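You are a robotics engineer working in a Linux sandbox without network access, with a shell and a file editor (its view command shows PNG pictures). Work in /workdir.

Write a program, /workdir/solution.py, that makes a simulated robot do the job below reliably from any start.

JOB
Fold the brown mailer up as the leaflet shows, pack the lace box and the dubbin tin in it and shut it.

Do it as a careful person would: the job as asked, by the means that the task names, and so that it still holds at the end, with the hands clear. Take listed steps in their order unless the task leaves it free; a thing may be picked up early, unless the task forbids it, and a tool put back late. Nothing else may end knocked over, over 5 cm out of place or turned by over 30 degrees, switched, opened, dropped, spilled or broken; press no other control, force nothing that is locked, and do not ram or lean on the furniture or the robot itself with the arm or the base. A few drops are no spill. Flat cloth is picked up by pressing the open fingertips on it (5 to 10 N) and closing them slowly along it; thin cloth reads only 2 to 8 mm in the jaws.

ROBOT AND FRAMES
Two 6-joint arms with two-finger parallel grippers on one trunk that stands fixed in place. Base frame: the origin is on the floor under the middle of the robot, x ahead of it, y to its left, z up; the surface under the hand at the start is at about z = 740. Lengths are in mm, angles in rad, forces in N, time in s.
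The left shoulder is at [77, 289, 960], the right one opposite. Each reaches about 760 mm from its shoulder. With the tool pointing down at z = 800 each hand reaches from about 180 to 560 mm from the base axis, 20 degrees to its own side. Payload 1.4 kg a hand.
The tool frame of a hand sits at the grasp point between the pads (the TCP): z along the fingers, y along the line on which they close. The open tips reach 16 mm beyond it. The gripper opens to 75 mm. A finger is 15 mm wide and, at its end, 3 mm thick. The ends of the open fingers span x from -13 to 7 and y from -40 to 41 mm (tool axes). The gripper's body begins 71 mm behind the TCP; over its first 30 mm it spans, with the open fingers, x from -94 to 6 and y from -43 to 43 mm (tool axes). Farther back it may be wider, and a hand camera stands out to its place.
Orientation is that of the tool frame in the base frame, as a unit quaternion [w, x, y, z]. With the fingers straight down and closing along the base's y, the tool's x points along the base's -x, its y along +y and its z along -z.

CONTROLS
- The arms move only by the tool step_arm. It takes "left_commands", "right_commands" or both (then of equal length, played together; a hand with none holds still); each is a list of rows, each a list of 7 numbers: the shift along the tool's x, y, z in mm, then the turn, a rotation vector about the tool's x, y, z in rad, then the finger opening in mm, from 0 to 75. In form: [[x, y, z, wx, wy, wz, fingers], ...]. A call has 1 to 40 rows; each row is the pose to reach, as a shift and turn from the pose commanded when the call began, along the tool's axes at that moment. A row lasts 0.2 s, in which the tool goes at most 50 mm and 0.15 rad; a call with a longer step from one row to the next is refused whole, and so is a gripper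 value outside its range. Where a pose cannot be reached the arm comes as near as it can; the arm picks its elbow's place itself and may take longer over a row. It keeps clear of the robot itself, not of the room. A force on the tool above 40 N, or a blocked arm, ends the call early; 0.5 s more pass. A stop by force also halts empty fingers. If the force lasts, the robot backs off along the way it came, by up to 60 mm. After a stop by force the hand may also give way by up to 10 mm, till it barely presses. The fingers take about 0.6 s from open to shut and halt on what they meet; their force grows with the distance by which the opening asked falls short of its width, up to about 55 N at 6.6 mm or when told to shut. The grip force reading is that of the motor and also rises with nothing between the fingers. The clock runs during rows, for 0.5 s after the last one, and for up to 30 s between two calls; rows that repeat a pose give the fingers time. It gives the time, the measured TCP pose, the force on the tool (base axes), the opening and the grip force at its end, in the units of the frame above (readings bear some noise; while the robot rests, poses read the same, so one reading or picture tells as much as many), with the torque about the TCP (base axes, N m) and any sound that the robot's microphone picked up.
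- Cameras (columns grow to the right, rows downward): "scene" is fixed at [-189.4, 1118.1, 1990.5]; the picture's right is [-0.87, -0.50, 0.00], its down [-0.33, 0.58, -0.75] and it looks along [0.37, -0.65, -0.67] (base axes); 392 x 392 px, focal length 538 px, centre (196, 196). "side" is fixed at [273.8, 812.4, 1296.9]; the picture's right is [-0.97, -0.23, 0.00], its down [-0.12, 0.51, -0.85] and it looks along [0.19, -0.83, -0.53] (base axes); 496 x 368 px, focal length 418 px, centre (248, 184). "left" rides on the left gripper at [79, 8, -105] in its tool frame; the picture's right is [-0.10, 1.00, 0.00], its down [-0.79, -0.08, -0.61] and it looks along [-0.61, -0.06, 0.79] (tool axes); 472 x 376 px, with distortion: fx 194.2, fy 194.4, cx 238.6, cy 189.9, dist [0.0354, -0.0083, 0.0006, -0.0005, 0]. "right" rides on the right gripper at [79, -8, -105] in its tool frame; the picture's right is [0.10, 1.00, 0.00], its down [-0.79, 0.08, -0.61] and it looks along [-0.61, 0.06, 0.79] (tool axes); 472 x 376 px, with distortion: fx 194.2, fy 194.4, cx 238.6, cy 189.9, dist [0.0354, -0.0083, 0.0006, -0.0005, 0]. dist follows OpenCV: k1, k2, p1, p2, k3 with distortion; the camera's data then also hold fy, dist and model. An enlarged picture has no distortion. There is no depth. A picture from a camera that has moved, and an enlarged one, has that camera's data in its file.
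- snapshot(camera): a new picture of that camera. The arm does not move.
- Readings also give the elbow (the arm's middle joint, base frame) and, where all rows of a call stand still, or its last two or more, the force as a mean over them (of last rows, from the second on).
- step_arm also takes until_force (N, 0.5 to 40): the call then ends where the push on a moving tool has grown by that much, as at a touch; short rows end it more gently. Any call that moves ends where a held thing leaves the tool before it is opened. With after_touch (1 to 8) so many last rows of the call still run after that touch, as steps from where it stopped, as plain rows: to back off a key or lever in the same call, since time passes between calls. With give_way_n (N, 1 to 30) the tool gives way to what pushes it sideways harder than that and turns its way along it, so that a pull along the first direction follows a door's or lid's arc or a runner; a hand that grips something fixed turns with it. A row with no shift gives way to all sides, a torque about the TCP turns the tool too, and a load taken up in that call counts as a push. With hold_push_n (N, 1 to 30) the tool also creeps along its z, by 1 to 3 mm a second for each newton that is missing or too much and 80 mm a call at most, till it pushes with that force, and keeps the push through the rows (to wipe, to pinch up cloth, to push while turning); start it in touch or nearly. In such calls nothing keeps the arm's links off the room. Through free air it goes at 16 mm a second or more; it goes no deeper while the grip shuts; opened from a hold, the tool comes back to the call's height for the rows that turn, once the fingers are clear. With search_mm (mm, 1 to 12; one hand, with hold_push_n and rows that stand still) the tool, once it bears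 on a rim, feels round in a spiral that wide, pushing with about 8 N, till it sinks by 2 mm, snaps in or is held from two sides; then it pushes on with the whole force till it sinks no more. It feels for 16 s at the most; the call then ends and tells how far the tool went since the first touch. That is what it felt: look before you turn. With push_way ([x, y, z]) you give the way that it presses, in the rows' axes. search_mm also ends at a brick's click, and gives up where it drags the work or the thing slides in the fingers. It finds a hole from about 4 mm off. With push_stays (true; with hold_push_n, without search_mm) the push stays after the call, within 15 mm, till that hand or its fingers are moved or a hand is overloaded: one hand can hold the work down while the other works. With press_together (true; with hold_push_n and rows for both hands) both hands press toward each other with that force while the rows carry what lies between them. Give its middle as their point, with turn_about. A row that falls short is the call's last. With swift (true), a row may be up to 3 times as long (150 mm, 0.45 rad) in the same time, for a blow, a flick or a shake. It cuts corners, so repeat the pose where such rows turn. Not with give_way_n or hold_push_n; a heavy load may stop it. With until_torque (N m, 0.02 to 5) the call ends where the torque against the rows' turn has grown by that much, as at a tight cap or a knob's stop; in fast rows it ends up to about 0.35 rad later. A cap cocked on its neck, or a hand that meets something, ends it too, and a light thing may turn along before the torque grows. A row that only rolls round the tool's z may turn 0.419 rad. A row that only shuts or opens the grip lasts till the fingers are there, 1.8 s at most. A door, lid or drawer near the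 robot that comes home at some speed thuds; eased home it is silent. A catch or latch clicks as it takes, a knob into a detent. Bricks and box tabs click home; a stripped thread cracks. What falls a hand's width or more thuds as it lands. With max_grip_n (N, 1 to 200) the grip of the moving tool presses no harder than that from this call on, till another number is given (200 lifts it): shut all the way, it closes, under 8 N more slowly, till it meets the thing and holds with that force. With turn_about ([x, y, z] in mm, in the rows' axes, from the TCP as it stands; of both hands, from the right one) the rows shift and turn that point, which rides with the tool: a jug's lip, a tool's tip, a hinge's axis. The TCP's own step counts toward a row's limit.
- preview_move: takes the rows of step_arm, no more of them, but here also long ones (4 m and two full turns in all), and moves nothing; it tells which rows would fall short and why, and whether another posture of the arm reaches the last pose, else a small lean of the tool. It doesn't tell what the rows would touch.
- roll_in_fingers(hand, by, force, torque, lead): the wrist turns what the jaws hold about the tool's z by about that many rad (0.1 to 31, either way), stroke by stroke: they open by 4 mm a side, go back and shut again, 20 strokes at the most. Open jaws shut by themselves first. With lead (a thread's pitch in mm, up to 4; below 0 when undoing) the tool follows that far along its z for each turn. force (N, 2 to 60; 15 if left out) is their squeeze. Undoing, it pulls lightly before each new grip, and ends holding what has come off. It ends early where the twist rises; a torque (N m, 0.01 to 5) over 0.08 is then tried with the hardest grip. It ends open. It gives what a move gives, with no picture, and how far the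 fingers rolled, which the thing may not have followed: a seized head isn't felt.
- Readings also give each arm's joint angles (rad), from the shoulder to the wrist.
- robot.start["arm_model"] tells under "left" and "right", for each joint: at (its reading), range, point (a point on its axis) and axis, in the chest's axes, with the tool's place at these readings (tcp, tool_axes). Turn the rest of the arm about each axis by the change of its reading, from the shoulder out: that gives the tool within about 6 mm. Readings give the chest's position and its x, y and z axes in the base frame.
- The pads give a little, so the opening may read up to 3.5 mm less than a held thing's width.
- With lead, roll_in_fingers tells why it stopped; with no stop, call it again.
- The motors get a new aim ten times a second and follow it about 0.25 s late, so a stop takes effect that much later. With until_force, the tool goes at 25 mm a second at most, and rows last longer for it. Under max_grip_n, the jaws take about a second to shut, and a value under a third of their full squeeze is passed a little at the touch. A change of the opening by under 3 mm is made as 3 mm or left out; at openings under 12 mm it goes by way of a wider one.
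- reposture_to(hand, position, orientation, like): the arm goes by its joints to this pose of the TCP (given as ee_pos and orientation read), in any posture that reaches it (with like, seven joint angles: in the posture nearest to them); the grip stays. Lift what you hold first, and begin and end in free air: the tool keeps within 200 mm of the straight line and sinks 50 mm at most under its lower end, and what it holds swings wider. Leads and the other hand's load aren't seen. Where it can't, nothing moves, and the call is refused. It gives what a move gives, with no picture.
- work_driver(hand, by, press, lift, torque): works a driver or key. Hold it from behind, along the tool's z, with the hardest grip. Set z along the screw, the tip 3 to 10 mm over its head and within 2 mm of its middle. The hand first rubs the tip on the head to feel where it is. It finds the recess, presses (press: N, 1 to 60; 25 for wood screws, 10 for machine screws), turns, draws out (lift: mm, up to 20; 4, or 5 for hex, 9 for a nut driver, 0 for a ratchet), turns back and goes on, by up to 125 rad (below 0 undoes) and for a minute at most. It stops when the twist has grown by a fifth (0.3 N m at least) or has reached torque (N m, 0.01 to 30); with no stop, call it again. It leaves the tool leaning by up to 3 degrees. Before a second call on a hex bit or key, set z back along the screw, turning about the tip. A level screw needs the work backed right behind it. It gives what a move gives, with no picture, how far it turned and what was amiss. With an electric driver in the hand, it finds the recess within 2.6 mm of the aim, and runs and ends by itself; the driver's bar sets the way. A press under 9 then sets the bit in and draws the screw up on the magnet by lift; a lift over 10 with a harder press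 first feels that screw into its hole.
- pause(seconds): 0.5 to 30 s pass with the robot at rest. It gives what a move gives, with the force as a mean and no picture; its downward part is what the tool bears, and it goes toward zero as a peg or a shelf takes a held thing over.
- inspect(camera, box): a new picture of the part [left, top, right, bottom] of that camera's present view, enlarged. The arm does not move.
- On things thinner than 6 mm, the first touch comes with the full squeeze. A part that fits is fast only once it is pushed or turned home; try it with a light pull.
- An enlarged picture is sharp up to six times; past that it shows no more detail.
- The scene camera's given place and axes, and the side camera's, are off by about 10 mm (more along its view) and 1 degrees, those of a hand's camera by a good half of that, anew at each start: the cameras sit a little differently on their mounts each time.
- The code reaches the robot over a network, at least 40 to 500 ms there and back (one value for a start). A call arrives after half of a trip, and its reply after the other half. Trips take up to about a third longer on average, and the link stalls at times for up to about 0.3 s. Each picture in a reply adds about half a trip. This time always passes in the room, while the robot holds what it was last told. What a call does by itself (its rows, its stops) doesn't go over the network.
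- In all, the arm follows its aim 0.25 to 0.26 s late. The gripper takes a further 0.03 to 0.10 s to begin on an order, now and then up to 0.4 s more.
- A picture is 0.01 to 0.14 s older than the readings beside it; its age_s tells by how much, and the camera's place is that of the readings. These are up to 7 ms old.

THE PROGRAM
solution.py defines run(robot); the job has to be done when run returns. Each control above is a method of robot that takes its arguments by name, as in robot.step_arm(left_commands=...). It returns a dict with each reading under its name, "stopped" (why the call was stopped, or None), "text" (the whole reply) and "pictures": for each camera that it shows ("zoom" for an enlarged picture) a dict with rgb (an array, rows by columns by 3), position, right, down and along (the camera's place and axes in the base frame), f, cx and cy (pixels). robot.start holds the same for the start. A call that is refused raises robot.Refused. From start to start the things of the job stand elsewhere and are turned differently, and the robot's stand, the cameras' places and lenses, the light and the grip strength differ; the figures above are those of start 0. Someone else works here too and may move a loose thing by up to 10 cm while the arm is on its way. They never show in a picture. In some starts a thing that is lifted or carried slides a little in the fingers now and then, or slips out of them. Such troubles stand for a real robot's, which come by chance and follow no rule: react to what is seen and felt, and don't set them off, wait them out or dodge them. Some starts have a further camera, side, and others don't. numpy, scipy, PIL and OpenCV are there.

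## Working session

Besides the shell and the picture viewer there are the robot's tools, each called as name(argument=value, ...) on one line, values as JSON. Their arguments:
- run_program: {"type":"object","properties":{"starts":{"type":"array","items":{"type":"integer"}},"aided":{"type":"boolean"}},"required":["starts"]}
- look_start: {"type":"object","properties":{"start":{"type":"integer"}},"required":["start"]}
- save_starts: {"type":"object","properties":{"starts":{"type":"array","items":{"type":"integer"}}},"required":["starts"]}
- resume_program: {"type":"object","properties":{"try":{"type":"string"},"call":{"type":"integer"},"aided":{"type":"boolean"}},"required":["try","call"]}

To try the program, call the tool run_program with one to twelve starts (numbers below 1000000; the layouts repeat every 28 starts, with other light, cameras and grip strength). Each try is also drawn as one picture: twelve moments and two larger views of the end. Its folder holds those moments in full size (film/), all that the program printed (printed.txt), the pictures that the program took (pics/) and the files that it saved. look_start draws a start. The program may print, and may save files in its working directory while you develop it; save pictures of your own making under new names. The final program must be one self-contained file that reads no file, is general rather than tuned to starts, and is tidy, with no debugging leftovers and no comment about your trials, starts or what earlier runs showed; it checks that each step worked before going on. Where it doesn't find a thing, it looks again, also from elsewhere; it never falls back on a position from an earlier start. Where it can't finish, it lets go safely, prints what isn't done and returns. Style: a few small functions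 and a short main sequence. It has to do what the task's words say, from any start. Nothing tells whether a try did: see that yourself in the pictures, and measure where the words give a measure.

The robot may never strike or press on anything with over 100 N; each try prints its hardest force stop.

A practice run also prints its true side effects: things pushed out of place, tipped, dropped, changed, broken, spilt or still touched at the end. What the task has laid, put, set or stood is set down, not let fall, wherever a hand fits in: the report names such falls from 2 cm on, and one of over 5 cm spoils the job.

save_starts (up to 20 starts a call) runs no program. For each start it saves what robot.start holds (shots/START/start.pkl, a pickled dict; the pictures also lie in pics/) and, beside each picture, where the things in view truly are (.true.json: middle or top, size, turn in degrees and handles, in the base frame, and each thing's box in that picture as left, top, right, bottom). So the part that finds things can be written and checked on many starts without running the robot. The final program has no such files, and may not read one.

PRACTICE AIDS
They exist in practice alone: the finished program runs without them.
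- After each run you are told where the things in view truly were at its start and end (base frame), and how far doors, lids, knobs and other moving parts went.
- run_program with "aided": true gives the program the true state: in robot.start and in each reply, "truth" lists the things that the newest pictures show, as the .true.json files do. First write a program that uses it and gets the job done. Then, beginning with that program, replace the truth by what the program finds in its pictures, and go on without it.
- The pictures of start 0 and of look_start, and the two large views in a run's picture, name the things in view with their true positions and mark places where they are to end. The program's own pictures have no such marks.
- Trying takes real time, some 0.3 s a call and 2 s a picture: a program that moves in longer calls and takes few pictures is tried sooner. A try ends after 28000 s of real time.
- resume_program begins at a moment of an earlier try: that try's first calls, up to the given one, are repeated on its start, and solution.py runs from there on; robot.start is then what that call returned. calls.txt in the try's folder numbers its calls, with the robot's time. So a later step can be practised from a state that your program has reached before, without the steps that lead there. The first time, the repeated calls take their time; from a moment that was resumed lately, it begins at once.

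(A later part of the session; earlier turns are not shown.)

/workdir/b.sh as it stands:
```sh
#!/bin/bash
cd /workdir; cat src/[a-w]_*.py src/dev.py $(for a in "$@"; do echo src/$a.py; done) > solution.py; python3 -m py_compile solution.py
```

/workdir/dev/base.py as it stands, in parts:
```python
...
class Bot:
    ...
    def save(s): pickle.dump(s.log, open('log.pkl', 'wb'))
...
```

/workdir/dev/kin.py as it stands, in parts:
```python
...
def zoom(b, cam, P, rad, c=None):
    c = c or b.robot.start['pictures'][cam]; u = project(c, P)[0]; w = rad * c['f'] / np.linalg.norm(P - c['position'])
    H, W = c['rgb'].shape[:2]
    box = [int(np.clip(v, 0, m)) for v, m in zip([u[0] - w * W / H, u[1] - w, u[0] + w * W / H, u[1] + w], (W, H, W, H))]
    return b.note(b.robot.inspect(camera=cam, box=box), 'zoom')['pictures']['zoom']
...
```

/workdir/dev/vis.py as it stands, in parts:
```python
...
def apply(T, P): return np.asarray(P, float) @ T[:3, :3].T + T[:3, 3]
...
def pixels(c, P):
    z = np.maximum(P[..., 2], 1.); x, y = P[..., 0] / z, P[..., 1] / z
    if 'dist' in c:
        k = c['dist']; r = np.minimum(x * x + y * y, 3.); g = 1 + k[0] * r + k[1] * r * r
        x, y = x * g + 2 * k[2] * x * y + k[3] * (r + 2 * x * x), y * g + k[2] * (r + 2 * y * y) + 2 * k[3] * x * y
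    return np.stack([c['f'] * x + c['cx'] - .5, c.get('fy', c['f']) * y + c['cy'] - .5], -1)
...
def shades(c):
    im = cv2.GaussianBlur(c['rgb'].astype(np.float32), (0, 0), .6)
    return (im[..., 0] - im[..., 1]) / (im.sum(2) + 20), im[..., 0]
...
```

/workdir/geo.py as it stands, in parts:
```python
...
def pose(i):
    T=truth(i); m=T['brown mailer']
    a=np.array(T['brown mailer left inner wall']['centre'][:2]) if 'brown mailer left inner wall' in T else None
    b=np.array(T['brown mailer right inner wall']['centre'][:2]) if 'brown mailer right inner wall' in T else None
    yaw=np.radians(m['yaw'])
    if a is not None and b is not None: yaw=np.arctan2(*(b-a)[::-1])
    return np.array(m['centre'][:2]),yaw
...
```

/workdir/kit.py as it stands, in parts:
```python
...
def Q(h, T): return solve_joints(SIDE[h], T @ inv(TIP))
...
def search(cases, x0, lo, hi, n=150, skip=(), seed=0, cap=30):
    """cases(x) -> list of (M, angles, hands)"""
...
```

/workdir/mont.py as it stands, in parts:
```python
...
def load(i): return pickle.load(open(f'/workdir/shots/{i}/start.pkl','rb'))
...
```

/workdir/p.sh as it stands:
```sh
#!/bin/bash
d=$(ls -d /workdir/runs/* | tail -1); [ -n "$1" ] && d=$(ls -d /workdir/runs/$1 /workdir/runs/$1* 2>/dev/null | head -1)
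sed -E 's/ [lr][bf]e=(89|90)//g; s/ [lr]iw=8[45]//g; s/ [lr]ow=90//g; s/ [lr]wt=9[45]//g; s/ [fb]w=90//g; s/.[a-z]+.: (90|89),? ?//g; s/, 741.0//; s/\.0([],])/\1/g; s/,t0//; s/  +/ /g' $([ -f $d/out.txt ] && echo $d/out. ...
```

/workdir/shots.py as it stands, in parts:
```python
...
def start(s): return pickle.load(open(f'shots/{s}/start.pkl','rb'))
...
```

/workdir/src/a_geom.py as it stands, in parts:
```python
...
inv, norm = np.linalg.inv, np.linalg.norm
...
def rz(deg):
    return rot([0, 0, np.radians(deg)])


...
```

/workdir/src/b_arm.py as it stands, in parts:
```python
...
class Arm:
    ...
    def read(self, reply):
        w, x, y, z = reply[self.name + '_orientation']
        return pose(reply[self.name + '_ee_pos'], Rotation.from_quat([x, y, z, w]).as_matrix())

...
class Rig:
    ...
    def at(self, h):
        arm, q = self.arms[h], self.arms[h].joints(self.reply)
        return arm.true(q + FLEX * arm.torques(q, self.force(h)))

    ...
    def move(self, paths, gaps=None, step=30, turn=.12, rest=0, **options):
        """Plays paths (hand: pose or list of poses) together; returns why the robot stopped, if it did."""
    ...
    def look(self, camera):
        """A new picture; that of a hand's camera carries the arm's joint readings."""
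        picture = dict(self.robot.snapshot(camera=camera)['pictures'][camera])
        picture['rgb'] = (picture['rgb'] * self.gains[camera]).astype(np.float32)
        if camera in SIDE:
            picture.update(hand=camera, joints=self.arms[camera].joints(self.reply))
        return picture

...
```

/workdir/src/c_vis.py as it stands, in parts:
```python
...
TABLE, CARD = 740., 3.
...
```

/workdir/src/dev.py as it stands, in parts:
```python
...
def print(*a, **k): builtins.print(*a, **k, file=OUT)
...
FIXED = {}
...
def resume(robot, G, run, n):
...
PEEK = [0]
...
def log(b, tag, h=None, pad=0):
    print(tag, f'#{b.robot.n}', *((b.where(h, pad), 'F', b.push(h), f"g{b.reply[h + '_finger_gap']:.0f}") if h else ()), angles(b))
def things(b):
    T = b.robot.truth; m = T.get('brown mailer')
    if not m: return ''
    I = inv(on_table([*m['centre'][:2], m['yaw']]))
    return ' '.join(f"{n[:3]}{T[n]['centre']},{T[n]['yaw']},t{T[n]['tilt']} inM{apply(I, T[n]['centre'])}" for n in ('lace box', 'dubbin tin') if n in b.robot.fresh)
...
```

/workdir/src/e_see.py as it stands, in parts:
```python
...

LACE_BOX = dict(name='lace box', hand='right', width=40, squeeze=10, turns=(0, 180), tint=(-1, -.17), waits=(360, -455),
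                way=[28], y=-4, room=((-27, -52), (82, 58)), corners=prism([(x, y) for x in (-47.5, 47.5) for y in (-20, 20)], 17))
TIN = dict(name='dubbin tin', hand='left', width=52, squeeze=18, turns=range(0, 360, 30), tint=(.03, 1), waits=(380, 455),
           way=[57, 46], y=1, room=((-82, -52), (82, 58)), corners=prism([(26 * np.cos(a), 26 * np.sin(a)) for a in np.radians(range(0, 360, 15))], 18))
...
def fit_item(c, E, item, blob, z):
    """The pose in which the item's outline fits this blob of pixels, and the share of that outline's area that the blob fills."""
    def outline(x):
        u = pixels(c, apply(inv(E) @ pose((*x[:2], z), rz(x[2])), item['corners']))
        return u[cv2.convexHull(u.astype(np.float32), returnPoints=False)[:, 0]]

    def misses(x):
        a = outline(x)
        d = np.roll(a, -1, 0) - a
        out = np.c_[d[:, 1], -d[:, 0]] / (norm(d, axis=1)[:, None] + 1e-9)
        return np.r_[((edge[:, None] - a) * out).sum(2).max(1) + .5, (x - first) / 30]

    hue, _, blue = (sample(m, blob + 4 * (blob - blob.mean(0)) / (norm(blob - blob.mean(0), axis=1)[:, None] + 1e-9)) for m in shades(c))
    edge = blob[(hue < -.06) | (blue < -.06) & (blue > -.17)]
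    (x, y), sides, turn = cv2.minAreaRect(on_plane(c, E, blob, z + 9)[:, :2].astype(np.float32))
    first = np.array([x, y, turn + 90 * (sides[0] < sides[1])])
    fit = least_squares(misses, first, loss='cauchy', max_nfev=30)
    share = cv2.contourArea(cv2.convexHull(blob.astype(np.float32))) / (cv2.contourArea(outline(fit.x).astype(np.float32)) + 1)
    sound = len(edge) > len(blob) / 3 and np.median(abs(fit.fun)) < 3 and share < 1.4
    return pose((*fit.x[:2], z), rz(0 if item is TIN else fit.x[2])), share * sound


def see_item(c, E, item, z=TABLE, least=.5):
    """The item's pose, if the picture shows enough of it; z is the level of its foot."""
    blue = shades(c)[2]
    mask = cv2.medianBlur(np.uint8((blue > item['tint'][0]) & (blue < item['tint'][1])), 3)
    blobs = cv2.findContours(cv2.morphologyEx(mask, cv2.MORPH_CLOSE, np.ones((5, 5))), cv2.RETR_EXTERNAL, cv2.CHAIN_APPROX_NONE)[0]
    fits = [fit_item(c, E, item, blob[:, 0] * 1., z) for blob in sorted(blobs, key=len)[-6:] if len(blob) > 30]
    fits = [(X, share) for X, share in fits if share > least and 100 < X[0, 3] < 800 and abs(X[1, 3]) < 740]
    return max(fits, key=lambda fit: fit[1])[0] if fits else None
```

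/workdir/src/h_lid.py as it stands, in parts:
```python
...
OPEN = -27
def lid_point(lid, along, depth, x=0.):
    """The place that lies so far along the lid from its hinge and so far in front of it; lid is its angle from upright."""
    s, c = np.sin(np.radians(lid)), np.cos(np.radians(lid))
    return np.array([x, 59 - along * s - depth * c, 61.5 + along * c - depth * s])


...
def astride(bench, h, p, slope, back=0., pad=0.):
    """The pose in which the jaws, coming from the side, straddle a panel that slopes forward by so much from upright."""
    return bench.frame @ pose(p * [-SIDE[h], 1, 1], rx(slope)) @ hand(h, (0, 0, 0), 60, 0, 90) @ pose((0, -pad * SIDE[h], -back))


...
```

View /workdir/v/in.png

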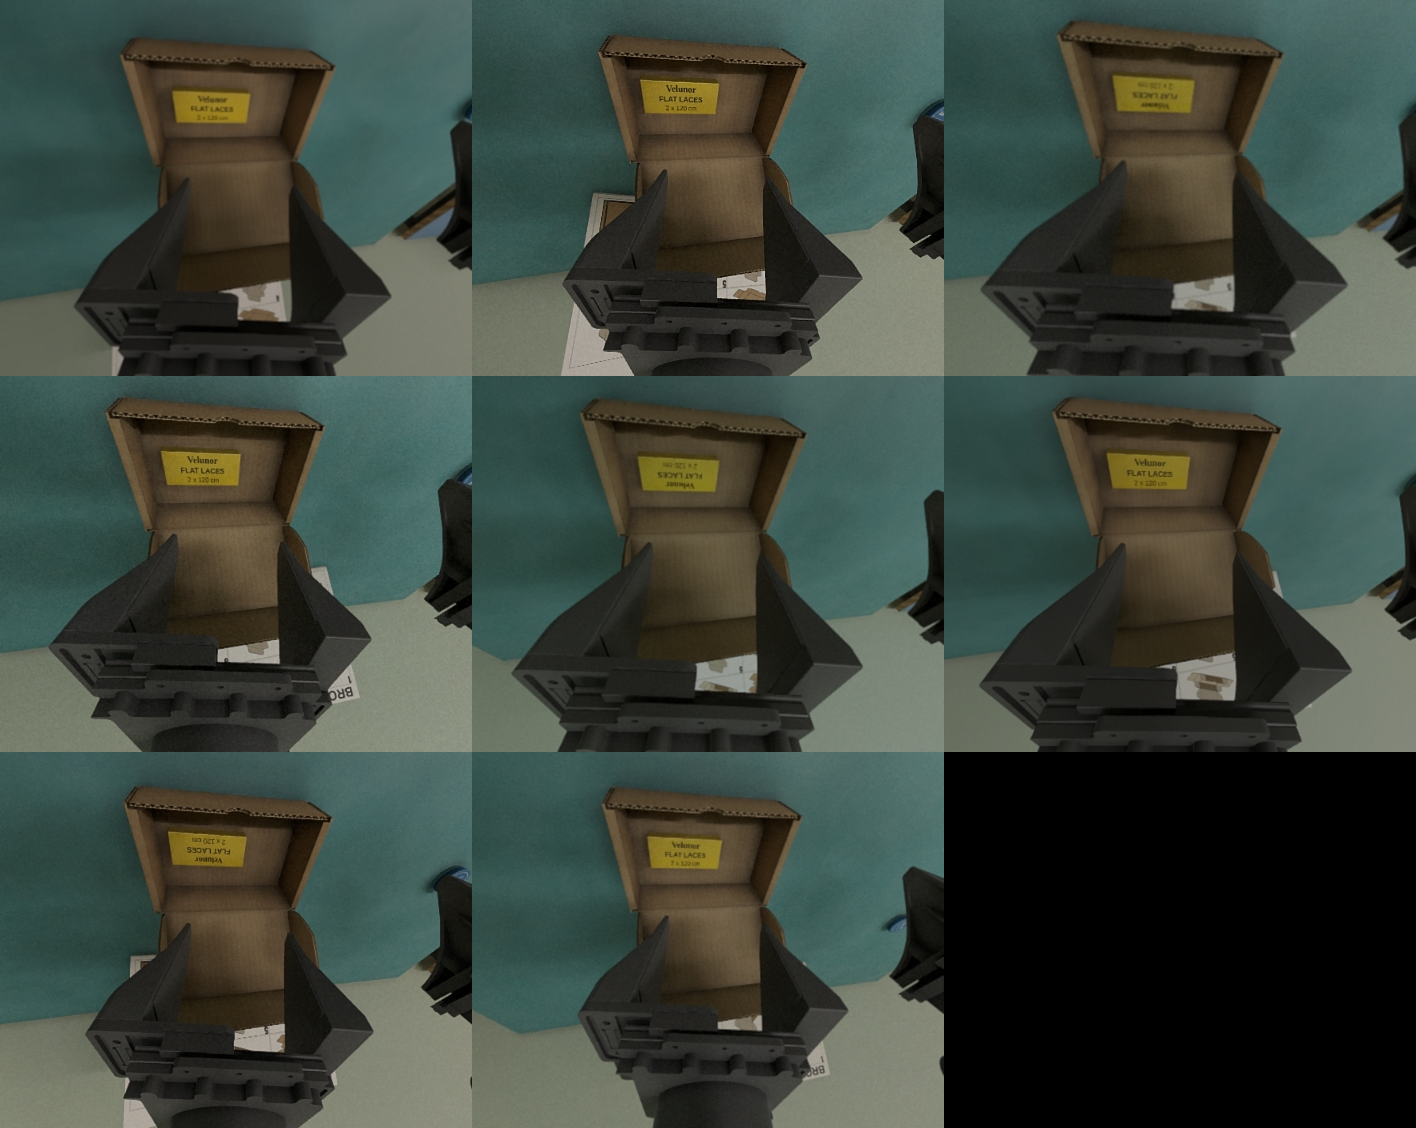

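```bash
cd /workdir; grep -n "def shades" -A14 src/c_vis.py; grep -n "def balance" -A12 src/c_vis.py; ./p.sh 087_start173 | grep -A3 "^inside" | cut -c1-200
```

```text
40:def shades(c):
41-    """How brown (above 0) or teal (below 0) each pixel is, its red level, and how blue (above 0) or yellow it is."""
42-    if 'shades' not in c:
43-        red, green, blue = cv2.split(cv2.GaussianBlur(c['rgb'].astype(np.float32), (0, 0), .6))
44-        total = red + green + blue + 20
45-        c['shades'] = (red - green) / total, red, (blue - green) / total
46-    return c['shades']
47-
48-
49-def rim(polygon, step=4.):
50-    """Points along the longer edges of a polygon, with their outward normals."""
51-    P, N = [], []
52-    for a, b in zip(polygon, np.roll(polygon, -1, 0)):
53-        length = norm(b - a)
54-        if length >= 8:
32:def balance(c):
33-    """The gains of red, green and blue that take a camera's colour cast off the teal table."""
34-    rgb = c['rgb'] + 2.
35-    red, _, blue = np.log(rgb / rgb[..., 1:2]).T
36-    table = ((red < -.25) & (abs(blue) < .2)).T & (rgb[..., 1] > 50)
37-    return np.array([64, 97, 92]) / np.median(rgb[table], 0) if table.sum() > 500 else np.ones(3)
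38-
39-
40-def shades(c):
41-    """How brown (above 0) or teal (below 0) each pixel is, its red level, and how blue (above 0) or yellow it is."""
42-    if 'shades' not in c:
43-        red, green, blue = cv2.split(cv2.GaussianBlur(c['rgb'].astype(np.float32), (0, 0), .6))
44-        total = red + green + blue + 20
inside (array([21.7, 2.6, 0. ]), 180) lac[393, -23, 751],91 inM[21. 2.6 8. ] dub[399, 456, 749],179,t0 inM[-457.8 17. 6. ] #564 M[390, -2],-89,t0 bw=89 l=-29 llw=93 rlw=93 tf=58
 survey [371.3 -4.1] -89.4 [] 0.02 #568 M[390, -2],-89 llw=93 rlw=93
== pack_tin 568 1168 cpu 26
pick [379.2 457.3] (array([378.1, 455.5]), 0) lac[393, -23, 751],91 inM[21. 2.6 8. ] dub[399, 456, 749],179,t0 inM[-457.8 17. 6. ] #572 M[390, -2],-89,t0 bw=89 l=-29 llw=93 rlw=93 tf=58
--
inside (array([-48.2, 7.2, 0. ]), 89) lac[393, -27, 751],90 inM[25. 2.6 8. ] dub[392, 47, 752],61,t0 inM[-49. 2.9 9. ] #592 M[390, -2],-89,t0 bw=89 l=-29 llw=93 rlw=93 tf=57
 survey [370.7 -1.3] -88.3 [] 0.05 #596 M[390, -2],-89 llw=93 rlw=93
== shut 596 1218 cpu 27
nudged #598 [101. -2.5 45.8] F [-0.5 1.9 -1.2] g0 M[390, -3],-89 bw=89 l=-29 llw=93 rlw=93
```

```bash
cd /workdir; cat > t11.py <<'E'
exec(open('kit.py').read())
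import glob, pickle, re
np.set_printoptions(precision=3)
P=[]
for d in sorted(glob.glob('runs/08[457]_start*')):
    L = pickle.load(open(d+'/log.pkl','rb'))['log']
    for e in L:
        if 'pic' in e and 'hand' in e['pic']:
            T={t['name']:t for t in e['r'].get('truth') or []}
            P.append((d[5:], e['n'], e['pic'], e['eye'], {k:T.get(k) for k in ('lace box','dubbin tin')}, e['M'], e['angles']))
pickle.dump(P, open('cache/pics.pkl','wb')); print(len(P)); print(P[3][4])
E
python3 t11.py; nproc; free -g | head -2
```

```text
1223
{'lace box': {'name': 'lace box', 'centre': [647.0, -268.0, 748.0], 'size': [95.0, 40.0, 17.0], 'yaw': -96.0, 'tilt': 0, 'foot_top_z': [740.0, 757.0]}, 'dubbin tin': {'name': 'dubbin tin', 'centre': [428.0, 370.0, 749.0], 'size': [52.0, 52.0, 18.0], 'yaw': 167.0, 'tilt': 0, 'foot_top_z': [740.0, 758.0]}}
2
               total        used        free      shared  buff/cache   available
Mem:               3           0           1           0           1           3
```

```bash
cd /workdir; cat > t12.py <<'E'
exec(open('kit.py').read())
from PIL import Image
np.set_printoptions(precision=3)
P=pickle.load(open('cache/pics.pkl','rb'))
def feats(c):
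    r,g,b = cv2.split(cv2.GaussianBlur(c['rgb'].astype(np.float32),(0,0),.6)); t=r+g+b+20
    return (r-g)/t,(b-g)/t,g-b
Hl=np.zeros((120,120)); Ho=np.zeros((120,120)); Gl=np.zeros((120,120)); Go=np.zeros((120,120))
for name,n,c,E,T,M,ang in P:
    t=T['lace box']; m=np.zeros(c['rgb'].shape[:2],np.uint8)
    if t:
        X=pose((*t['centre'][:2],t['centre'][2]-8.5),rz(t['yaw'])); Q=apply(inv(E)@X,LACE_BOX['corners'])
        if (Q[:,2]<20).any(): continue
        cv2.fillConvexPoly(m,cv2.convexHull(pixels(c,Q).astype(np.int32)),1)
    if n<40: continue
    hue,blue,gb=feats(c)
    inn=(cv2.erode(m,np.ones((5,5)))>0)&(blue<-.1); out=cv2.dilate(m,np.ones((21,21)))==0
    for H,G,k in ((Hl,Gl,inn),(Ho,Go,out)):
        H+=np.histogram2d(blue[k],hue[k],120,[(-.45,0),(-.1,.25)])[0]
        G+=np.histogram2d(blue[k],gb[k],120,[(-.45,0),(0,180)])[0]
def im(A,B):
    f=lambda H: np.clip(np.log1p(H)/np.log1p(3e4),0,1)*255
    return cv2.resize(np.dstack([f(A),f(B),f(B)]).astype(np.uint8),None,fx=5,fy=5,interpolation=cv2.INTER_NEAREST)
I=np.hstack([im(Hl,Ho),im(Gl,Go)])
for b in (-.3,-.2,-.17,-.1): cv2.line(I,(0,int((b+.45)/.45*600)),(1200,int((b+.45)/.45*600)),(90,90,0),1)
for h in (0,.1): cv2.line(I,(int((h+.1)/.35*600),0),(int((h+.1)/.35*600),600),(90,90,0),1)
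for g in (30,60): cv2.line(I,(600+int(g/180*600),0),(600+int(g/180*600),600),(90,90,0),1)
Image.fromarray(I).save('v/h.png')
E
python3 t12.py
```

```text
(no output)
```

View /workdir/v/h.png

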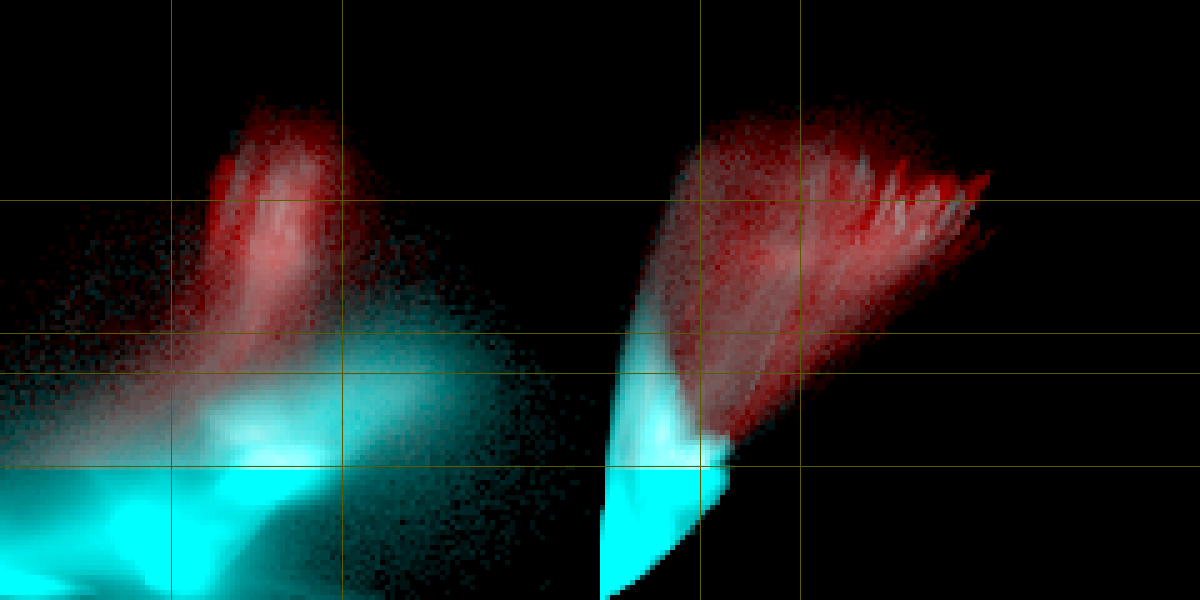

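```bash
cd /workdir; python3 - <<'E'
import re
s=open('src/e_see.py').read()
s=s.replace('''LACE_BOX = dict(name='lace box', hand='right', width=40, squeeze=10, turns=(0, 180), tint=(-1, -.17), waits''','''def is_yellow(hue, blue):
    return blue + .7 * np.maximum(hue, 0) < -.16


def is_blue(hue, blue):
    return (blue > .03) & (hue < .02)


LACE_BOX = dict(name='lace box', hand='right', width=40, squeeze=10, turns=(0, 180), tint=is_yellow, waits''')
s=s.replace("tint=(.03, 1)","tint=is_blue")
s=s.replace("(blue < -.06) & (blue > -.17)]","(blue < -.06) & ~is_yellow(hue, blue)]")
s=s.replace('''    blue = shades(c)[2]
    mask = cv2.medianBlur(np.uint8((blue > item['tint'][0]) & (blue < item['tint'][1])), 3)''','''    hue, _, blue = shades(c)
    mask = cv2.medianBlur(np.uint8(item['tint'](hue, blue)), 3)''')
open('src/e_see.py','w').write(s)
E
cat > t13.py <<'E'
import sys, glob, pickle
for f in sorted(glob.glob(sys.argv[1]+'/[a-w]_*.py')): exec(compile(open(f).read(), f, 'exec'))
P=pickle.load(open('cache/pics.pkl','rb'))
for item in (LACE_BOX,TIN):
  errs=[];bad=[]
  for name,n,c,E,T,M,ang in P:
    if n<40: continue
    c=dict(c); c['rgb']=c['rgb'].astype(np.float32); t=T[item['name']]
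    z=TABLE if not t else t['centre'][2]-8.5
    X=see_item(c,E,item,z,.3)
    if X is None: continue
    e=norm(X[:2,3]-t['centre'][:2]) if t else 999
    if e>70: bad.append((name,n,X[:2,3].round().tolist(),e>998))
    else: errs.append(e)
  print(item['name'],len(errs),np.percentile(errs,[50,90]).round(1),len(bad),bad[:14])
E
(python3 t13.py old/src_086 > /tmp/a.txt &  python3 t13.py src > /tmp/b.txt; wait); cat /tmp/a.txt /tmp/b.txt
```

```text
lace box 307 [16.8 34.1] 11 [('087_start171', 434, [360.0, 147.0], np.False_), ('087_start171', 462, [379.0, 146.0], np.False_), ('087_start171', 491, [361.0, 146.0], np.False_), ('087_start173', 336, [367.0, 157.0], np.False_), ('087_start173', 393, [348.0, 151.0], np.False_), ('087_start173', 460, [342.0, 124.0], np.False_), ('087_start173', 520, [373.0, 117.0], np.False_), ('087_start174', 479, [355.0, 140.0], np.False_), ('087_start174', 510, [351.0, 141.0], np.False_), ('087_start174', 531, [350.0, 138.0], np.False_), ('087_start175', 432, [360.0, 153.0], np.False_)]
dubbin tin 240 [18.  34.1] 1 [('087_start175', 301, [363.0, 381.0], np.False_)]
lace box 304 [16.  39.1] 2 [('087_start174', 402, [375.0, -376.0], np.False_), ('087_start212', 179, [377.0, -348.0], np.False_)]
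dubbin tin 240 [18.  34.1] 1 [('087_start175', 301, [363.0, 381.0], np.False_)]
```

```bash
cd /workdir; cat > t14.py <<'E'
import sys, glob, pickle, re
import numpy as np
S=[]
for d in ('old/src_086','src'):
    g={}
    for f in sorted(glob.glob(d+'/[a-w]_*.py')): exec(compile(open(f).read(), f, 'exec'),g)
    S.append(g)
P=pickle.load(open('cache/pics.pkl','rb'))
want=set()
for d in glob.glob('runs/08[457]_start*'):
    for l in open(d+'/out.txt'):
        if l.startswith(('pick','seat','inside','draw')):
            n=int(re.search(r'#(\d+)',l)[1]); want|={(d[5:],n,l[:4])}|({(d[5:],n-2,'find')} if l[:4]=='pick' else set())
W={(a,b):c for a,b,c in want}; D={}
for name,n,c,E,T,M,ang in P:
    if (name,n) not in W or c['hand']!='right' or not T['lace box']: continue
    c=dict(c); c['rgb']=c['rgb'].astype(np.float32); z=T['lace box']['centre'][2]-5.5
    a,b=[g['see_item'](c,E,g['LACE_BOX'],z,.5 if W[name,n] in ('pick','find','draw') else .3) for g in S]
    if a is None or b is None: print(name,n,W[name,n],a is None,b is None); continue
    D.setdefault(W[name,n],[]).append((np.linalg.norm((a-b)[:2,3]), abs((S[0]['heading'](a)-S[0]['heading'](b)+90)%180-90)))
for k,v in D.items(): print(k,len(v),np.max(v,0).round(1),np.median(v,0).round(1))
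E
python3 t14.py
```

```text
draw 8 [0.4 0.3] [0.2 0.1]
find 28 [0.9 1.2] [0.3 0.2]
pick 28 [0.5 0.3] [0.2 0.1]
seat 8 [0.5 0.8] [0.4 0.7]
insi 8 [1.8 0.8] [1.3 0.2]
```

```bash
cd /workdir; ./p.sh 087_start207 | grep -nE "survey|seen|bearings|==|STOP" | cut -c1-150 | tail -32; ./p.sh 087_start207 | sed -n '/== crease_lid/,$p' | head -12 | cut -c1-170; cat lg.py
```

```text
35: seen #181 [378.7 34.4] 179.3 {'t': 7} | true M[391, 24, 742],178 fw=13 tf=9
38: seen #189 [377.6 35.4] 179.4 {'t': 10} | true M[391, 24, 742],178 fw=13 tf=13
39: seen #191 [377.4 34.9] 179.4 {} | true M[391, 24, 742],178 fw=13 tf=13
43: survey [375.2 35. ] -179.9 [('back', 91), ('lid', -36), ('front', 12)] 0.01 #223 M[391, 24],178 bw=89 fw=13 l=-32 lbe=-38 rbe=-38 tf=9
46: seen #249 [375.9 36.4] 179.7 {'f': 94, 'l': -33} | true M[391, 24],178 bw=89 fw=94 l=-32 lbe=-38 lfe=-38 rbe=-38 rfe=-38 tf=9
47:== turn_ears_in 249 468 cpu 17
49: survey [374.4 1.9] -90.8 [('back', 87), ('lid', -33), ('front', 89)] 0.03 #258 M[387, -10],-93 lbe=-38 lfe=-38 low=1 rbe=-38 rfe=-38
56: survey [372.8 1.4] -90.8 [('front', 87), ('back', 82), ('lid', -36)] 0.02 #280 M[387, -9],-93 lbe=85 lfe=87 low=1 rbe=-38 rfe=-38
65: survey [373.3 2.1] -90.8 [('front', 80), ('back', 79), ('lid', -34)] 0.02 #303 M[387, -9],-93 lbe=85 lfe=87 low=1 rbe=84 rfe=88
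68:== lock_sides 303 606 cpu 20
69: seen #315 [372.1 -0.5] -90.6 {} | true M[387, -9],-93 bw=79 fw=84 l=-32 lbe=85 lfe=87 low=1 rbe=84 rfe=88
74: seen #325 [372.7 4.9] -90.7 {'ri': 11} | true M[388, -6],-93 bw=79 fw=84 l=-32 lbe=85 lfe=87 rbe=84 rfe=88 riw=11 rwt=2
102: survey [372.7 3.8] -91.1 [('lid', -32)] 0.01 #375 M[387, -8],-93 lbe=85 lfe=87 rlw=1
104: seen #386 [372.7 4.6] -91.6 {} | true M[387, -8],-93 bw=88 fw=88 lbe=85 lfe=87
109: seen #396 [372.6 -3. ] -92.0 {'li': 15} | true M[388, -15],-93 bw=88 fw=88 lbe=85 lfe=87 liw=12 lwt=3
135: survey [372.6 -1.7] -91.2 [('lid', -30)] 0.02 #441 M[387, -12],-93 rlw=1
137:== crease_lid 441 836 cpu 22
144: survey [260.7 118. ] -62.4 [('lid', -48), ('tuck', 10)] 0.09 #471 M[269, 113, 792],-71,t30 fw=89 l=-28 llw=146 rlw=1 tf=9
146: survey [210.6 190.2] -59.6 [('lid', -46), ('tuck', 11)] 0.09 #475 M[232, 176, 819],-35,t49 bw=91 fw=89 l=1 llw=126 rlw=1 tf=9
148: survey [206.2 192.1] -58.2 [('lid', -45), ('tuck', 6)] 0.09 #479 M[234, 178, 820],-33,t50 bw=91 fw=89 l=2 llw=126 rlw=1 tf=9
153: survey [277.1 115. ] -76.5 [('lid', -51)] 0.12 #490 M[286, 97, 812],-62,t49 l=-2 llw=139 rlw=1 tf=6
155: survey [192.8 204. ] -62.7 [('lid', -54)] 0.06 #494 M[230, 184, 824],-41,t64 bw=91 l=19 llw=130 tf=9
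157: survey [193.1 203.4] -58.5 [('lid', -54)] 0.06 #498 M[232, 187, 825],-38,t65 bw=91 l=20 llw=128 tf=9
163: survey [281. 117.6] -77.9 [('lid', -53)] 0.12 #509 M[286, 97, 811],-63,t49 l=-1 llw=139 rlw=1 tf=4
164: survey [192.1 210.9] -63.2 [('lid', -54)] 0.06 #512 M[230, 189, 824],-41,t64 bw=91 l=20 llw=130 tf=8
166: survey [187.9 206. ] -60.4 [('lid', -55)] 0.05 #516 M[231, 190, 824],-40,t65 bw=91 l=21 llw=129 tf=8
171: survey [282.3 114.9] -76.1 [('lid', -53)] 0.13 #527 M[290, 94, 811],-61,t48 bw=91 l=-1 llw=138 rlw=1 tf=4
173: survey [198.5 211.6] -66.7 [('lid', -48)] 0.07 #531 M[232, 184, 823],-39,t62 bw=91 l=18 llw=129 tf=7
175: survey [197.2 208.8] -64.8 [('lid', -47)] 0.07 #535 M[232, 184, 823],-39,t62 bw=91 l=18 llw=129 tf=7
179: survey [285.6 113.1] -74.7 [('lid', -53)] 0.13 #546 M[292, 94, 809],-60,t47 l=-2 llw=138 rlw=1 tf=2
181: survey [201.5 198.1] -58.6 [('lid', -51)] 0.06 #550 M[234, 180, 821],-37,t60 bw=91 l=17 llw=129 tf=6
183: survey [199.7 200. ] -60.0 [('lid', -48)] 0.06 #554 M[235, 180, 821],-37,t60 bw=91 l=17 llw=129 tf=6
== crease_lid 441 836 cpu 22
lead lag[ 2. -5.1 4.4] #455 [121. 101.4 108.5] F [-1.4 2.1 1.6] g56 M[389, -14],-94 fw=89 llw=44
lead lag[-2. -5.5 6.8] #457 [110.5 93.8 116. ] F [-2.8 -2.6 2. ] g56 M[389, -14],-94 fw=89 llw=55
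lead lag[-1.4 -4.7 3.8] #459 [ 93. 81.7 119.3] F [-2.1 -0.1 -1.4] g56 M[389, -14],-94 fw=89 l=-26 llw=87
lead lag[ 3. -2.3 0. ] #462 [ 76.5 79.3 117.1] F [-0.8 3.1 -0.7] g56 M[389, -14],-94 fw=89 l=-32 llw=96
lead lag[-6.7 -7.2 2.8] #465 [ 70.3 77.9 118.1] F [-7.5 -5. -2.1] g55 M[390, -15],-96 bw=91 fw=89 l=-30 llw=97
wing off #467 [166.3 75.8 127. ] F [15.2 3.4 2.6] g55 M[429, 59, 750],-86,t5 bw=88 l=-18 llw=88
 survey [260.7 118. ] -62.4 [('lid', -48), ('tuck', 10)] 0.09 #471 M[269, 113, 792],-71,t30 fw=89 l=-28 llw=146 rlw=1 tf=9
 # 472 left hand out of reach, approached as far as the arm can: row 7 (row 7: the arm would meet the robot's body; short by 7.0 mm and 0.017 rad)
 survey [210.6 190.2] -59.6 [('lid', -46), ('tuck', 11)] 0.09 #475 M[232, 176, 819],-35,t49 bw=91 fw=89 l=1 llw=126 rlw=1 tf=9
 # 476 left hand out of reach, approached as far as the arm can: row 1 (row 1: the arm would meet the robot's body; short by 13.0 mm and 0.017 rad)
 survey [206.2 192.1] -58.2 [('lid', -45), ('tuck', 6)] 0.09 #479 M[234, 178, 820],-33,t50 bw=91 fw=89 l=2 llw=126 rlw=1 tf=9
"""python3 lg.py run n0 n1 hand pad : fingertip place/force per call"""
exec(open('/workdir/kit.py').read())
import sys
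d = pickle.load(open(glob.glob(f'/workdir/runs/{sys.argv[1]}*')[0] + '/log.pkl', 'rb'))
b = Bench.__new__(Bench); b.arms = {}
for h in SIDE: a = b.arms[h] = Arm.__new__(Arm); vars(a).update(d['arms'][h])
h = {'l': 'left', 'r': 'right'}[sys.argv[4]]; pad = float(sys.argv[5])
for e in d['log']:
    if int(sys.argv[2]) <= e['n'] <= int(sys.argv[3]) and 'cmd' in e:
        b.reply, b.M = e['r'], e['M']; print(e['n'], b.where(h, pad), b.push(h), e['gap'][h], '| other', b.where(OTHER[h]), b.push(OTHER[h]))
```

```bash
cd /workdir; python3 lg.py 087_start207 452 468 l -28; python3 lg.py 087_start201 468 483 l -28; cat > src/x_res.py <<'E'
def probe(b):
    h = 'left'; PEEK[0] = 0
    def jaws(x, depth, gap=56):
        slope = np.interp(x - 2 * min(depth, 0), (78, 110, 170), (-28, -16, 0))
        return astride(b, h, lid_point(OPEN, 58, depth, x), slope, pad=-gap / 2), gap
    def pics(tag):
        b.look(h); zoom(b, 'side' if 'side' in FIXED else 'scene', apply(b.M, (-80, 70, 120)), 90); log(b, tag, h)
    pics('start')
    b.move({h: b.at(h)}, {h: 75}, rest=3); pics('open')
    b.move({h: b.at(h) @ pose((0, 0, -60))}, step=8); pics('back')
    b.move({h: jaws(190, 8)[0]}, step=14); pics('off')
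CASES = [('087_start207', 465, probe)]
def main(robot, G):
    for run, n, fn in CASES:
        d = pickle.load(open(f'/workdir/runs/{run}/log.pkl', 'rb'))
        ts = [e['r']['time'] for e in d['log'] if e['n'] <= n and 'time' in e['r']]
        if abs(ts[-1] - robot.start.get('time', 0)) < 60:
            b, M = resume(robot, G, run, n)
            fn(b); print('END', things(b)); return
    print('no case', robot.start.get('time'))
E
./b.sh x_res
```

```text
452 [137.  112.9  98.7] [-7.5 -3.7 -1.1] 56 | other [14.  -4.   2.3] [ -1.   -0.3 -19.9]
453 [128.8  81.5 113.5] [-5.5 -1.3 -1.9] 56 | other [15.1 -3.1  2.3] [ -1.1   0.1 -19.1]
454 [123.   75.9 115.2] [-3.5 -2.5 -1.3] 56 | other [15.2 -3.1  2.3] [ -1.6  -0.  -19.4]
455 [120.8  74.2 114.9] [-1.4  2.1  1.6] 56 | other [14.7 -2.8  2.7] [ -1.   -0.  -20.6]
456 [110.5  69.5 120.1] [-1.4  0.6  1.7] 56 | other [14.6 -3.   2.6] [ -0.6   0.4 -20.4]
457 [110.5  66.6 122.9] [-2.8 -2.6  2. ] 56 | other [15.4 -3.   2.4] [ -2.4   0.1 -20.9]
458 [ 92.7  55.8 131.5] [-1.   1.1 -0.7] 56 | other [14.8 -2.7  2.5] [ -0.9  -0.6 -19.3]
459 [ 92.7  55.6 129.5] [-2.1 -0.1 -1.4] 56 | other [14.9 -3.   2.5] [ -0.9  -0.  -19.7]
460 [ 75.7  52.7 131.3] [-0.3  2.6 -0.1] 56 | other [14.7 -3.2  2.4] [ -0.9  -0.3 -18.6]
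461 [ 76.4  53.2 130.9] [-1.6  3.1 -0.6] 56 | other [14.7 -3.4  2.4] [ -0.9   0.3 -19.3]
462 [ 76.3  54.8 130.8] [-0.8  3.1 -0.7] 56 | other [14.7 -3.3  2.5] [ -1.3   0.3 -20.2]
463 [ 73.   52.7 129.8] [-5.4  0.7 -0.6] 40 | other [15.6 -2.6  2.3] [ -2.   -0.4 -19.8]
464 [ 72.9  54.3 130.6] [-8.4 -3.8 -1.5] 40 | other [15.5 -2.2  2.6] [ -2.3  -0.7 -21. ]
465 [ 69.9  52.8 130.5] [-7.5 -5.  -2.1] 40 | other [16.  -2.1  2.4] [ -2.2  -0.4 -20.3]
466 [ 59.3  56.  129.6] [-10.5  -6.2  -5.6] 34 | other [19.8 -1.2  1.9] [ -3.   -0.4 -21.5]
467 [165.8  48.4 132.8] [15.2  3.4  2.6] 34 | other [-25.3  20.2  14.1] [13.4 -5.3 -8.5]
468 [186.6  72.6 117.9] [0.4 0.2 0.3] 34 | other [200.3 -38.6 169.1] [0.3 0.5 0.1]
468 [189.6  95.2 108.3] [0.6 1.8 0.2] 56 | other [16.4 -5.1  0.3] [ -1.8  -0.2 -21.1]
469 [136.2 113.4  98.8] [-7.1 -3.1 -1.6] 56 | other [15.8 -4.9  0.7] [ -0.9  -0.4 -22.4]
470 [130.6  81.2 111. ] [-4.2  1.3 -0.7] 56 | other [16.3 -4.5  0.5] [ -0.3  -0.4 -21.3]
471 [122.3  79.  114. ] [-2.9 -3.4  1.4] 56 | other [16.  -4.2  0.6] [ -0.   -0.8 -21.6]
472 [110.2  64.9 119.5] [-2.5 -2.3  1.4] 56 | other [15.9 -4.2  0.8] [ -0.   -0.5 -22.4]
473 [109.8  65.2 121.3] [-1.6 -1.4  1.2] 56 | other [16.2 -4.1  0.7] [ -0.8  -0.9 -22.6]
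474 [ 92.1  54.3 129.7] [-1.2  2.7  0.7] 56 | other [16.  -3.8  0.9] [ -0.5  -1.3 -22.8]
475 [ 91.7  56.  128.9] [-1.   1.4 -0.3] 56 | other [16.3 -4.4  0.6] [ -0.7  -0.3 -22.4]
476 [ 75.7  54.7 132.6] [-1.1  3.   0.5] 56 | other [16.  -4.4  0.6] [  0.1  -0.5 -21.4]
477 [ 76.5  55.6 130.2] [-1.2  0.6 -1.1] 56 | other [16.6 -4.9  0.4] [ -1.3   0.5 -22.6]
478 [ 70.4  50.5 128.7] [-2.1 -1.1  0.7] 40 | other [16.2 -4.   0.7] [ -0.6  -1.  -22.3]
479 [ 69.6  49.6 129.2] [-0.9 -2.1  1. ] 40 | other [16.1 -4.4  0.6] [ -0.1  -0.4 -21.7]
480 [ 54.9  51.2 129.2] [-2.7 -2.9  0.6] 34 | other [15.9 -3.9  0.9] [ -0.4  -0.8 -23.2]
481 [ 55.6  58.6 125. ] [-0.3 -2.  -0.5] 15 | other [16.3 -5.2  0.6] [ -0.9   0.1 -23.2]
482 [ 60.6  50.  128.8] [-0.1 -1.5  0.1] 48 | other [16.6 -4.9  0.5] [ -1.5  -0.7 -22.6]
483 [188.4  49.  129.2] [ 0.3 -0.7  0.7] 48 | other [16.5 -4.7  0.7] [ -1.6  -0.9 -23.4]
```

resume_program(try="087_start207", call=465, aided=true)

```text
start 207: the program ran to its end; ended at 879 s after 11 calls; force stops 0; side effects: mailer is still touched; picture: runs/088_start207/film.png
truly, at the start (base frame, mm): brown mailer middle [480.0, 35.0, 741.0], turned -123.0 degrees; lace box middle [475.0, -301.0, 748.0], turned -83.0 degrees; brown mailer inside top [484.0, 32.0, 743.0], turned -123.0 degrees; dubbin tin middle [478.0, 407.0, 749.0], turned 147.0 degrees; brown mailer right inner wall middle [372.0, -133.0, 741.0], turned to 0.0 degrees (shut 90.0, open 0.0); brown mailer right wall top middle [391.0, -104.0, 741.0], turned to 0.0 degrees (shut 90.0, open 0.0); brown mailer right front ear middle [340.0, -19.0, 741.0], turned to -0.0 degrees (shut 90.0, open 0.0); brown mailer right outer wall middle [410.0, -75.0, 741.0], turned to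 -0.0 degrees (shut 90.0, open 0.0); brown mailer right back ear middle [489.0, -116.0, 741.0], turned to 0.0 degrees (shut 90.0, open 0.0); brown mailer front wall middle [404.0, 83.0, 741.0], turned to 0.0 degrees (shut 90.0, open 0.0); brown mailer back wall middle [556.0, -15.0, 741.0], turned to -0.0 degrees (shut 90.0, open 0.0); brown mailer right lid wing middle [572.0, -156.0, 741.0], turned to 0.0 degrees (shut 90.0, open 0.0); brown mailer lid middle [631.0, -63.0, 741.0], turned to -0.0 degrees (shut 90.0, open 0.0); brown mailer left front ear middle [471.0, 185.0, 741.0], turned to -0.0 degrees (shut 90.0, open 0.0); brown mailer left outer wall middle [551.0, 144.0, 741.0], turned to -0.0 degrees (shut 90.0, open 0.0); brown mailer left back ear middle [621.0, 88.0, 741.0], turned to 0.0 degrees (shut 90.0, open 0.0)
truly, at the end (base frame, mm): brown mailer middle [390.0, -15.0, 741.0], turned -96.0 degrees; lace box middle [359.0, -464.0, 748.0], turned -2.0 degrees; brown mailer inside top [394.0, -15.0, 743.0], turned -96.0 degrees; dubbin tin middle [478.0, 407.0, 749.0], turned 147.0 degrees; brown mailer front wall middle [331.0, -9.0, 773.0], turned to 89.4 degrees (shut 90.0, open 0.0); brown mailer right inner wall middle [381.0, -106.0, 773.0], turned to 84.8 degrees (shut 90.0, open 0.0); brown mailer back wall middle [449.0, -21.0, 773.0], turned to 90.7 degrees (shut 90.0, open 0.0); brown mailer right front ear middle [348.0, -106.0, 772.0], turned to 89.5 degrees (shut 90.0, open 0.0); brown mailer right outer wall middle [381.0, -113.0, 773.0], turned to 89.6 degrees (shut 90.0, open 0.0); brown mailer right back ear middle [413.0, -113.0, 771.0], turned to 89.5 degrees (shut 90.0, open 0.0); brown mailer right wall top middle [381.0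, -110.0, 804.0], turned to 94.5 degrees (shut 90.0, open 0.0); brown mailer left lid wing middle [471.0, 78.0, 864.0], turned to 53.2 degrees (shut 90.0, open 0.0); brown mailer left inner wall middle [399.0, 76.0, 773.0], turned to 85.0 degrees (shut 90.0, open 0.0); brown mailer left front ear middle [367.0, 83.0, 772.0], turned to 89.5 degrees (shut 90.0, open 0.0); brown mailer left outer wall middle [400.0, 83.0, 773.0], turned to 89.6 degrees (shut 90.0, open 0.0); brown mailer left back ear middle [432.0, 76.0, 771.0], turned to 89.5 degrees (shut 90.0, open 0.0)
truly, parts that move: brown mailer right inner wall turns from 90 (shut) to 0 (open) degrees: 0 at the start, -0.3 to 106.8 on the way, 84.8 at the end; brown mailer right wall top turns from 90 (shut) to 0 (open) degrees: 0 at the start, -0.2 to 98.5 on the way, 94.5 at the end; brown mailer right front ear turns from 90 (shut) to 0 (open) degrees: -0 at the start, -68.1 to 152.5 on the way, 89.5 at the end; brown mailer right outer wall turns from 90 (shut) to 0 (open) degrees: -0 at the start, -0 to 90.4 on the way, 89.6 at the end; brown mailer right back ear turns from 90 (shut) to 0 (open) degrees: 0 at the start, -68.6 to 145.7 on the way, 89.5 at the end; brown mailer front wall turns from 90 (shut) to 0 (open) degrees: 0 at the start, 0 to 157.9 on the way, 89.4 at the end; brown mailer back wall turns from 90 (shut) to 0 (open) degrees: -0 at the start, -0 to 158.1 on the way, 90.7 at the end; brown mailer right lid wing turns from 90 (shut) to 0 (open) degrees: 0 at the start, 0 to 6.1 on the way, 1.3 at the end
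back #473 [117.9  92.4 147.6] F [ 0.4  2.8 -0.4] g75 M[390.0, -15.0, 741.0],-96.0,t0 bw=91 fw=89 lbe=90 lfe=90 liw=85 llw=53 low=90 rbe=90 rfe=90 riw=
off #476 [188.3 104.6 115.5] F [ 0.2 -1.6  1.2] g75 M[390.0, -15.0, 741.0],-96.0,t0 bw=91 fw=89 lbe=90 lfe=90 liw=85 llw=53 low=90 rbe=90 rfe=90 riw=8
END lac[359.0, -464.0, 748.0],-2.0,t0 inM[449.8  16.1   5. ] dub[478.0, 407.0, 749.0],147.0,t0 inM[-428.9   43.4    6. ]
```

```bash
cd /workdir; ./p.sh 088; ls runs/088_start207/pics | grep png | tail -12; python3 - <<'E'
import glob, numpy as np
from PIL import Image
fs=sorted(glob.glob('/workdir/runs/088_start207/pics/*.png'))[-8:-2]
ims=[Image.open(f).convert('RGB').resize((560,430)) for f in fs]
W=Image.new('RGB',(1680,860))
for k,i in enumerate(ims): W.paste(i,(k//2*560,k%2*430))
W.save('/workdir/v/w.png')
E
```

```text
start #467 [ 70.3 77.9 118.1] F [-7.5 -5. -2.1] g55 M[390, -15],-96 bw=91 fw=89 l=-30 llw=97
open #470 [ 69.8 77.1 117.9] F [-0.2 -1.6 -0.2] g75 M[390, -15],-96 bw=91 fw=89 l=-30 llw=53
back #473 [117.9 92.4 147.6] F [ 0.4 2.8 -0.4] g75 M[390, -15],-96 bw=91 fw=89 llw=53
off #476 [188.3 104.6 115.5] F [ 0.2 -1.6 1.2] g75 M[390, -15],-96 bw=91 fw=89 llw=53
END lac[359, -464, 748],-2 inM[449.8 16.1 5. ] dub[478, 407, 749],147,t0 inM[-428.9 43.4 6. ]
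518_left.png
519_zoom.png
521_left.png
522_zoom.png
524_left.png
525_zoom.png
527_left.png
528_zoom.png
```

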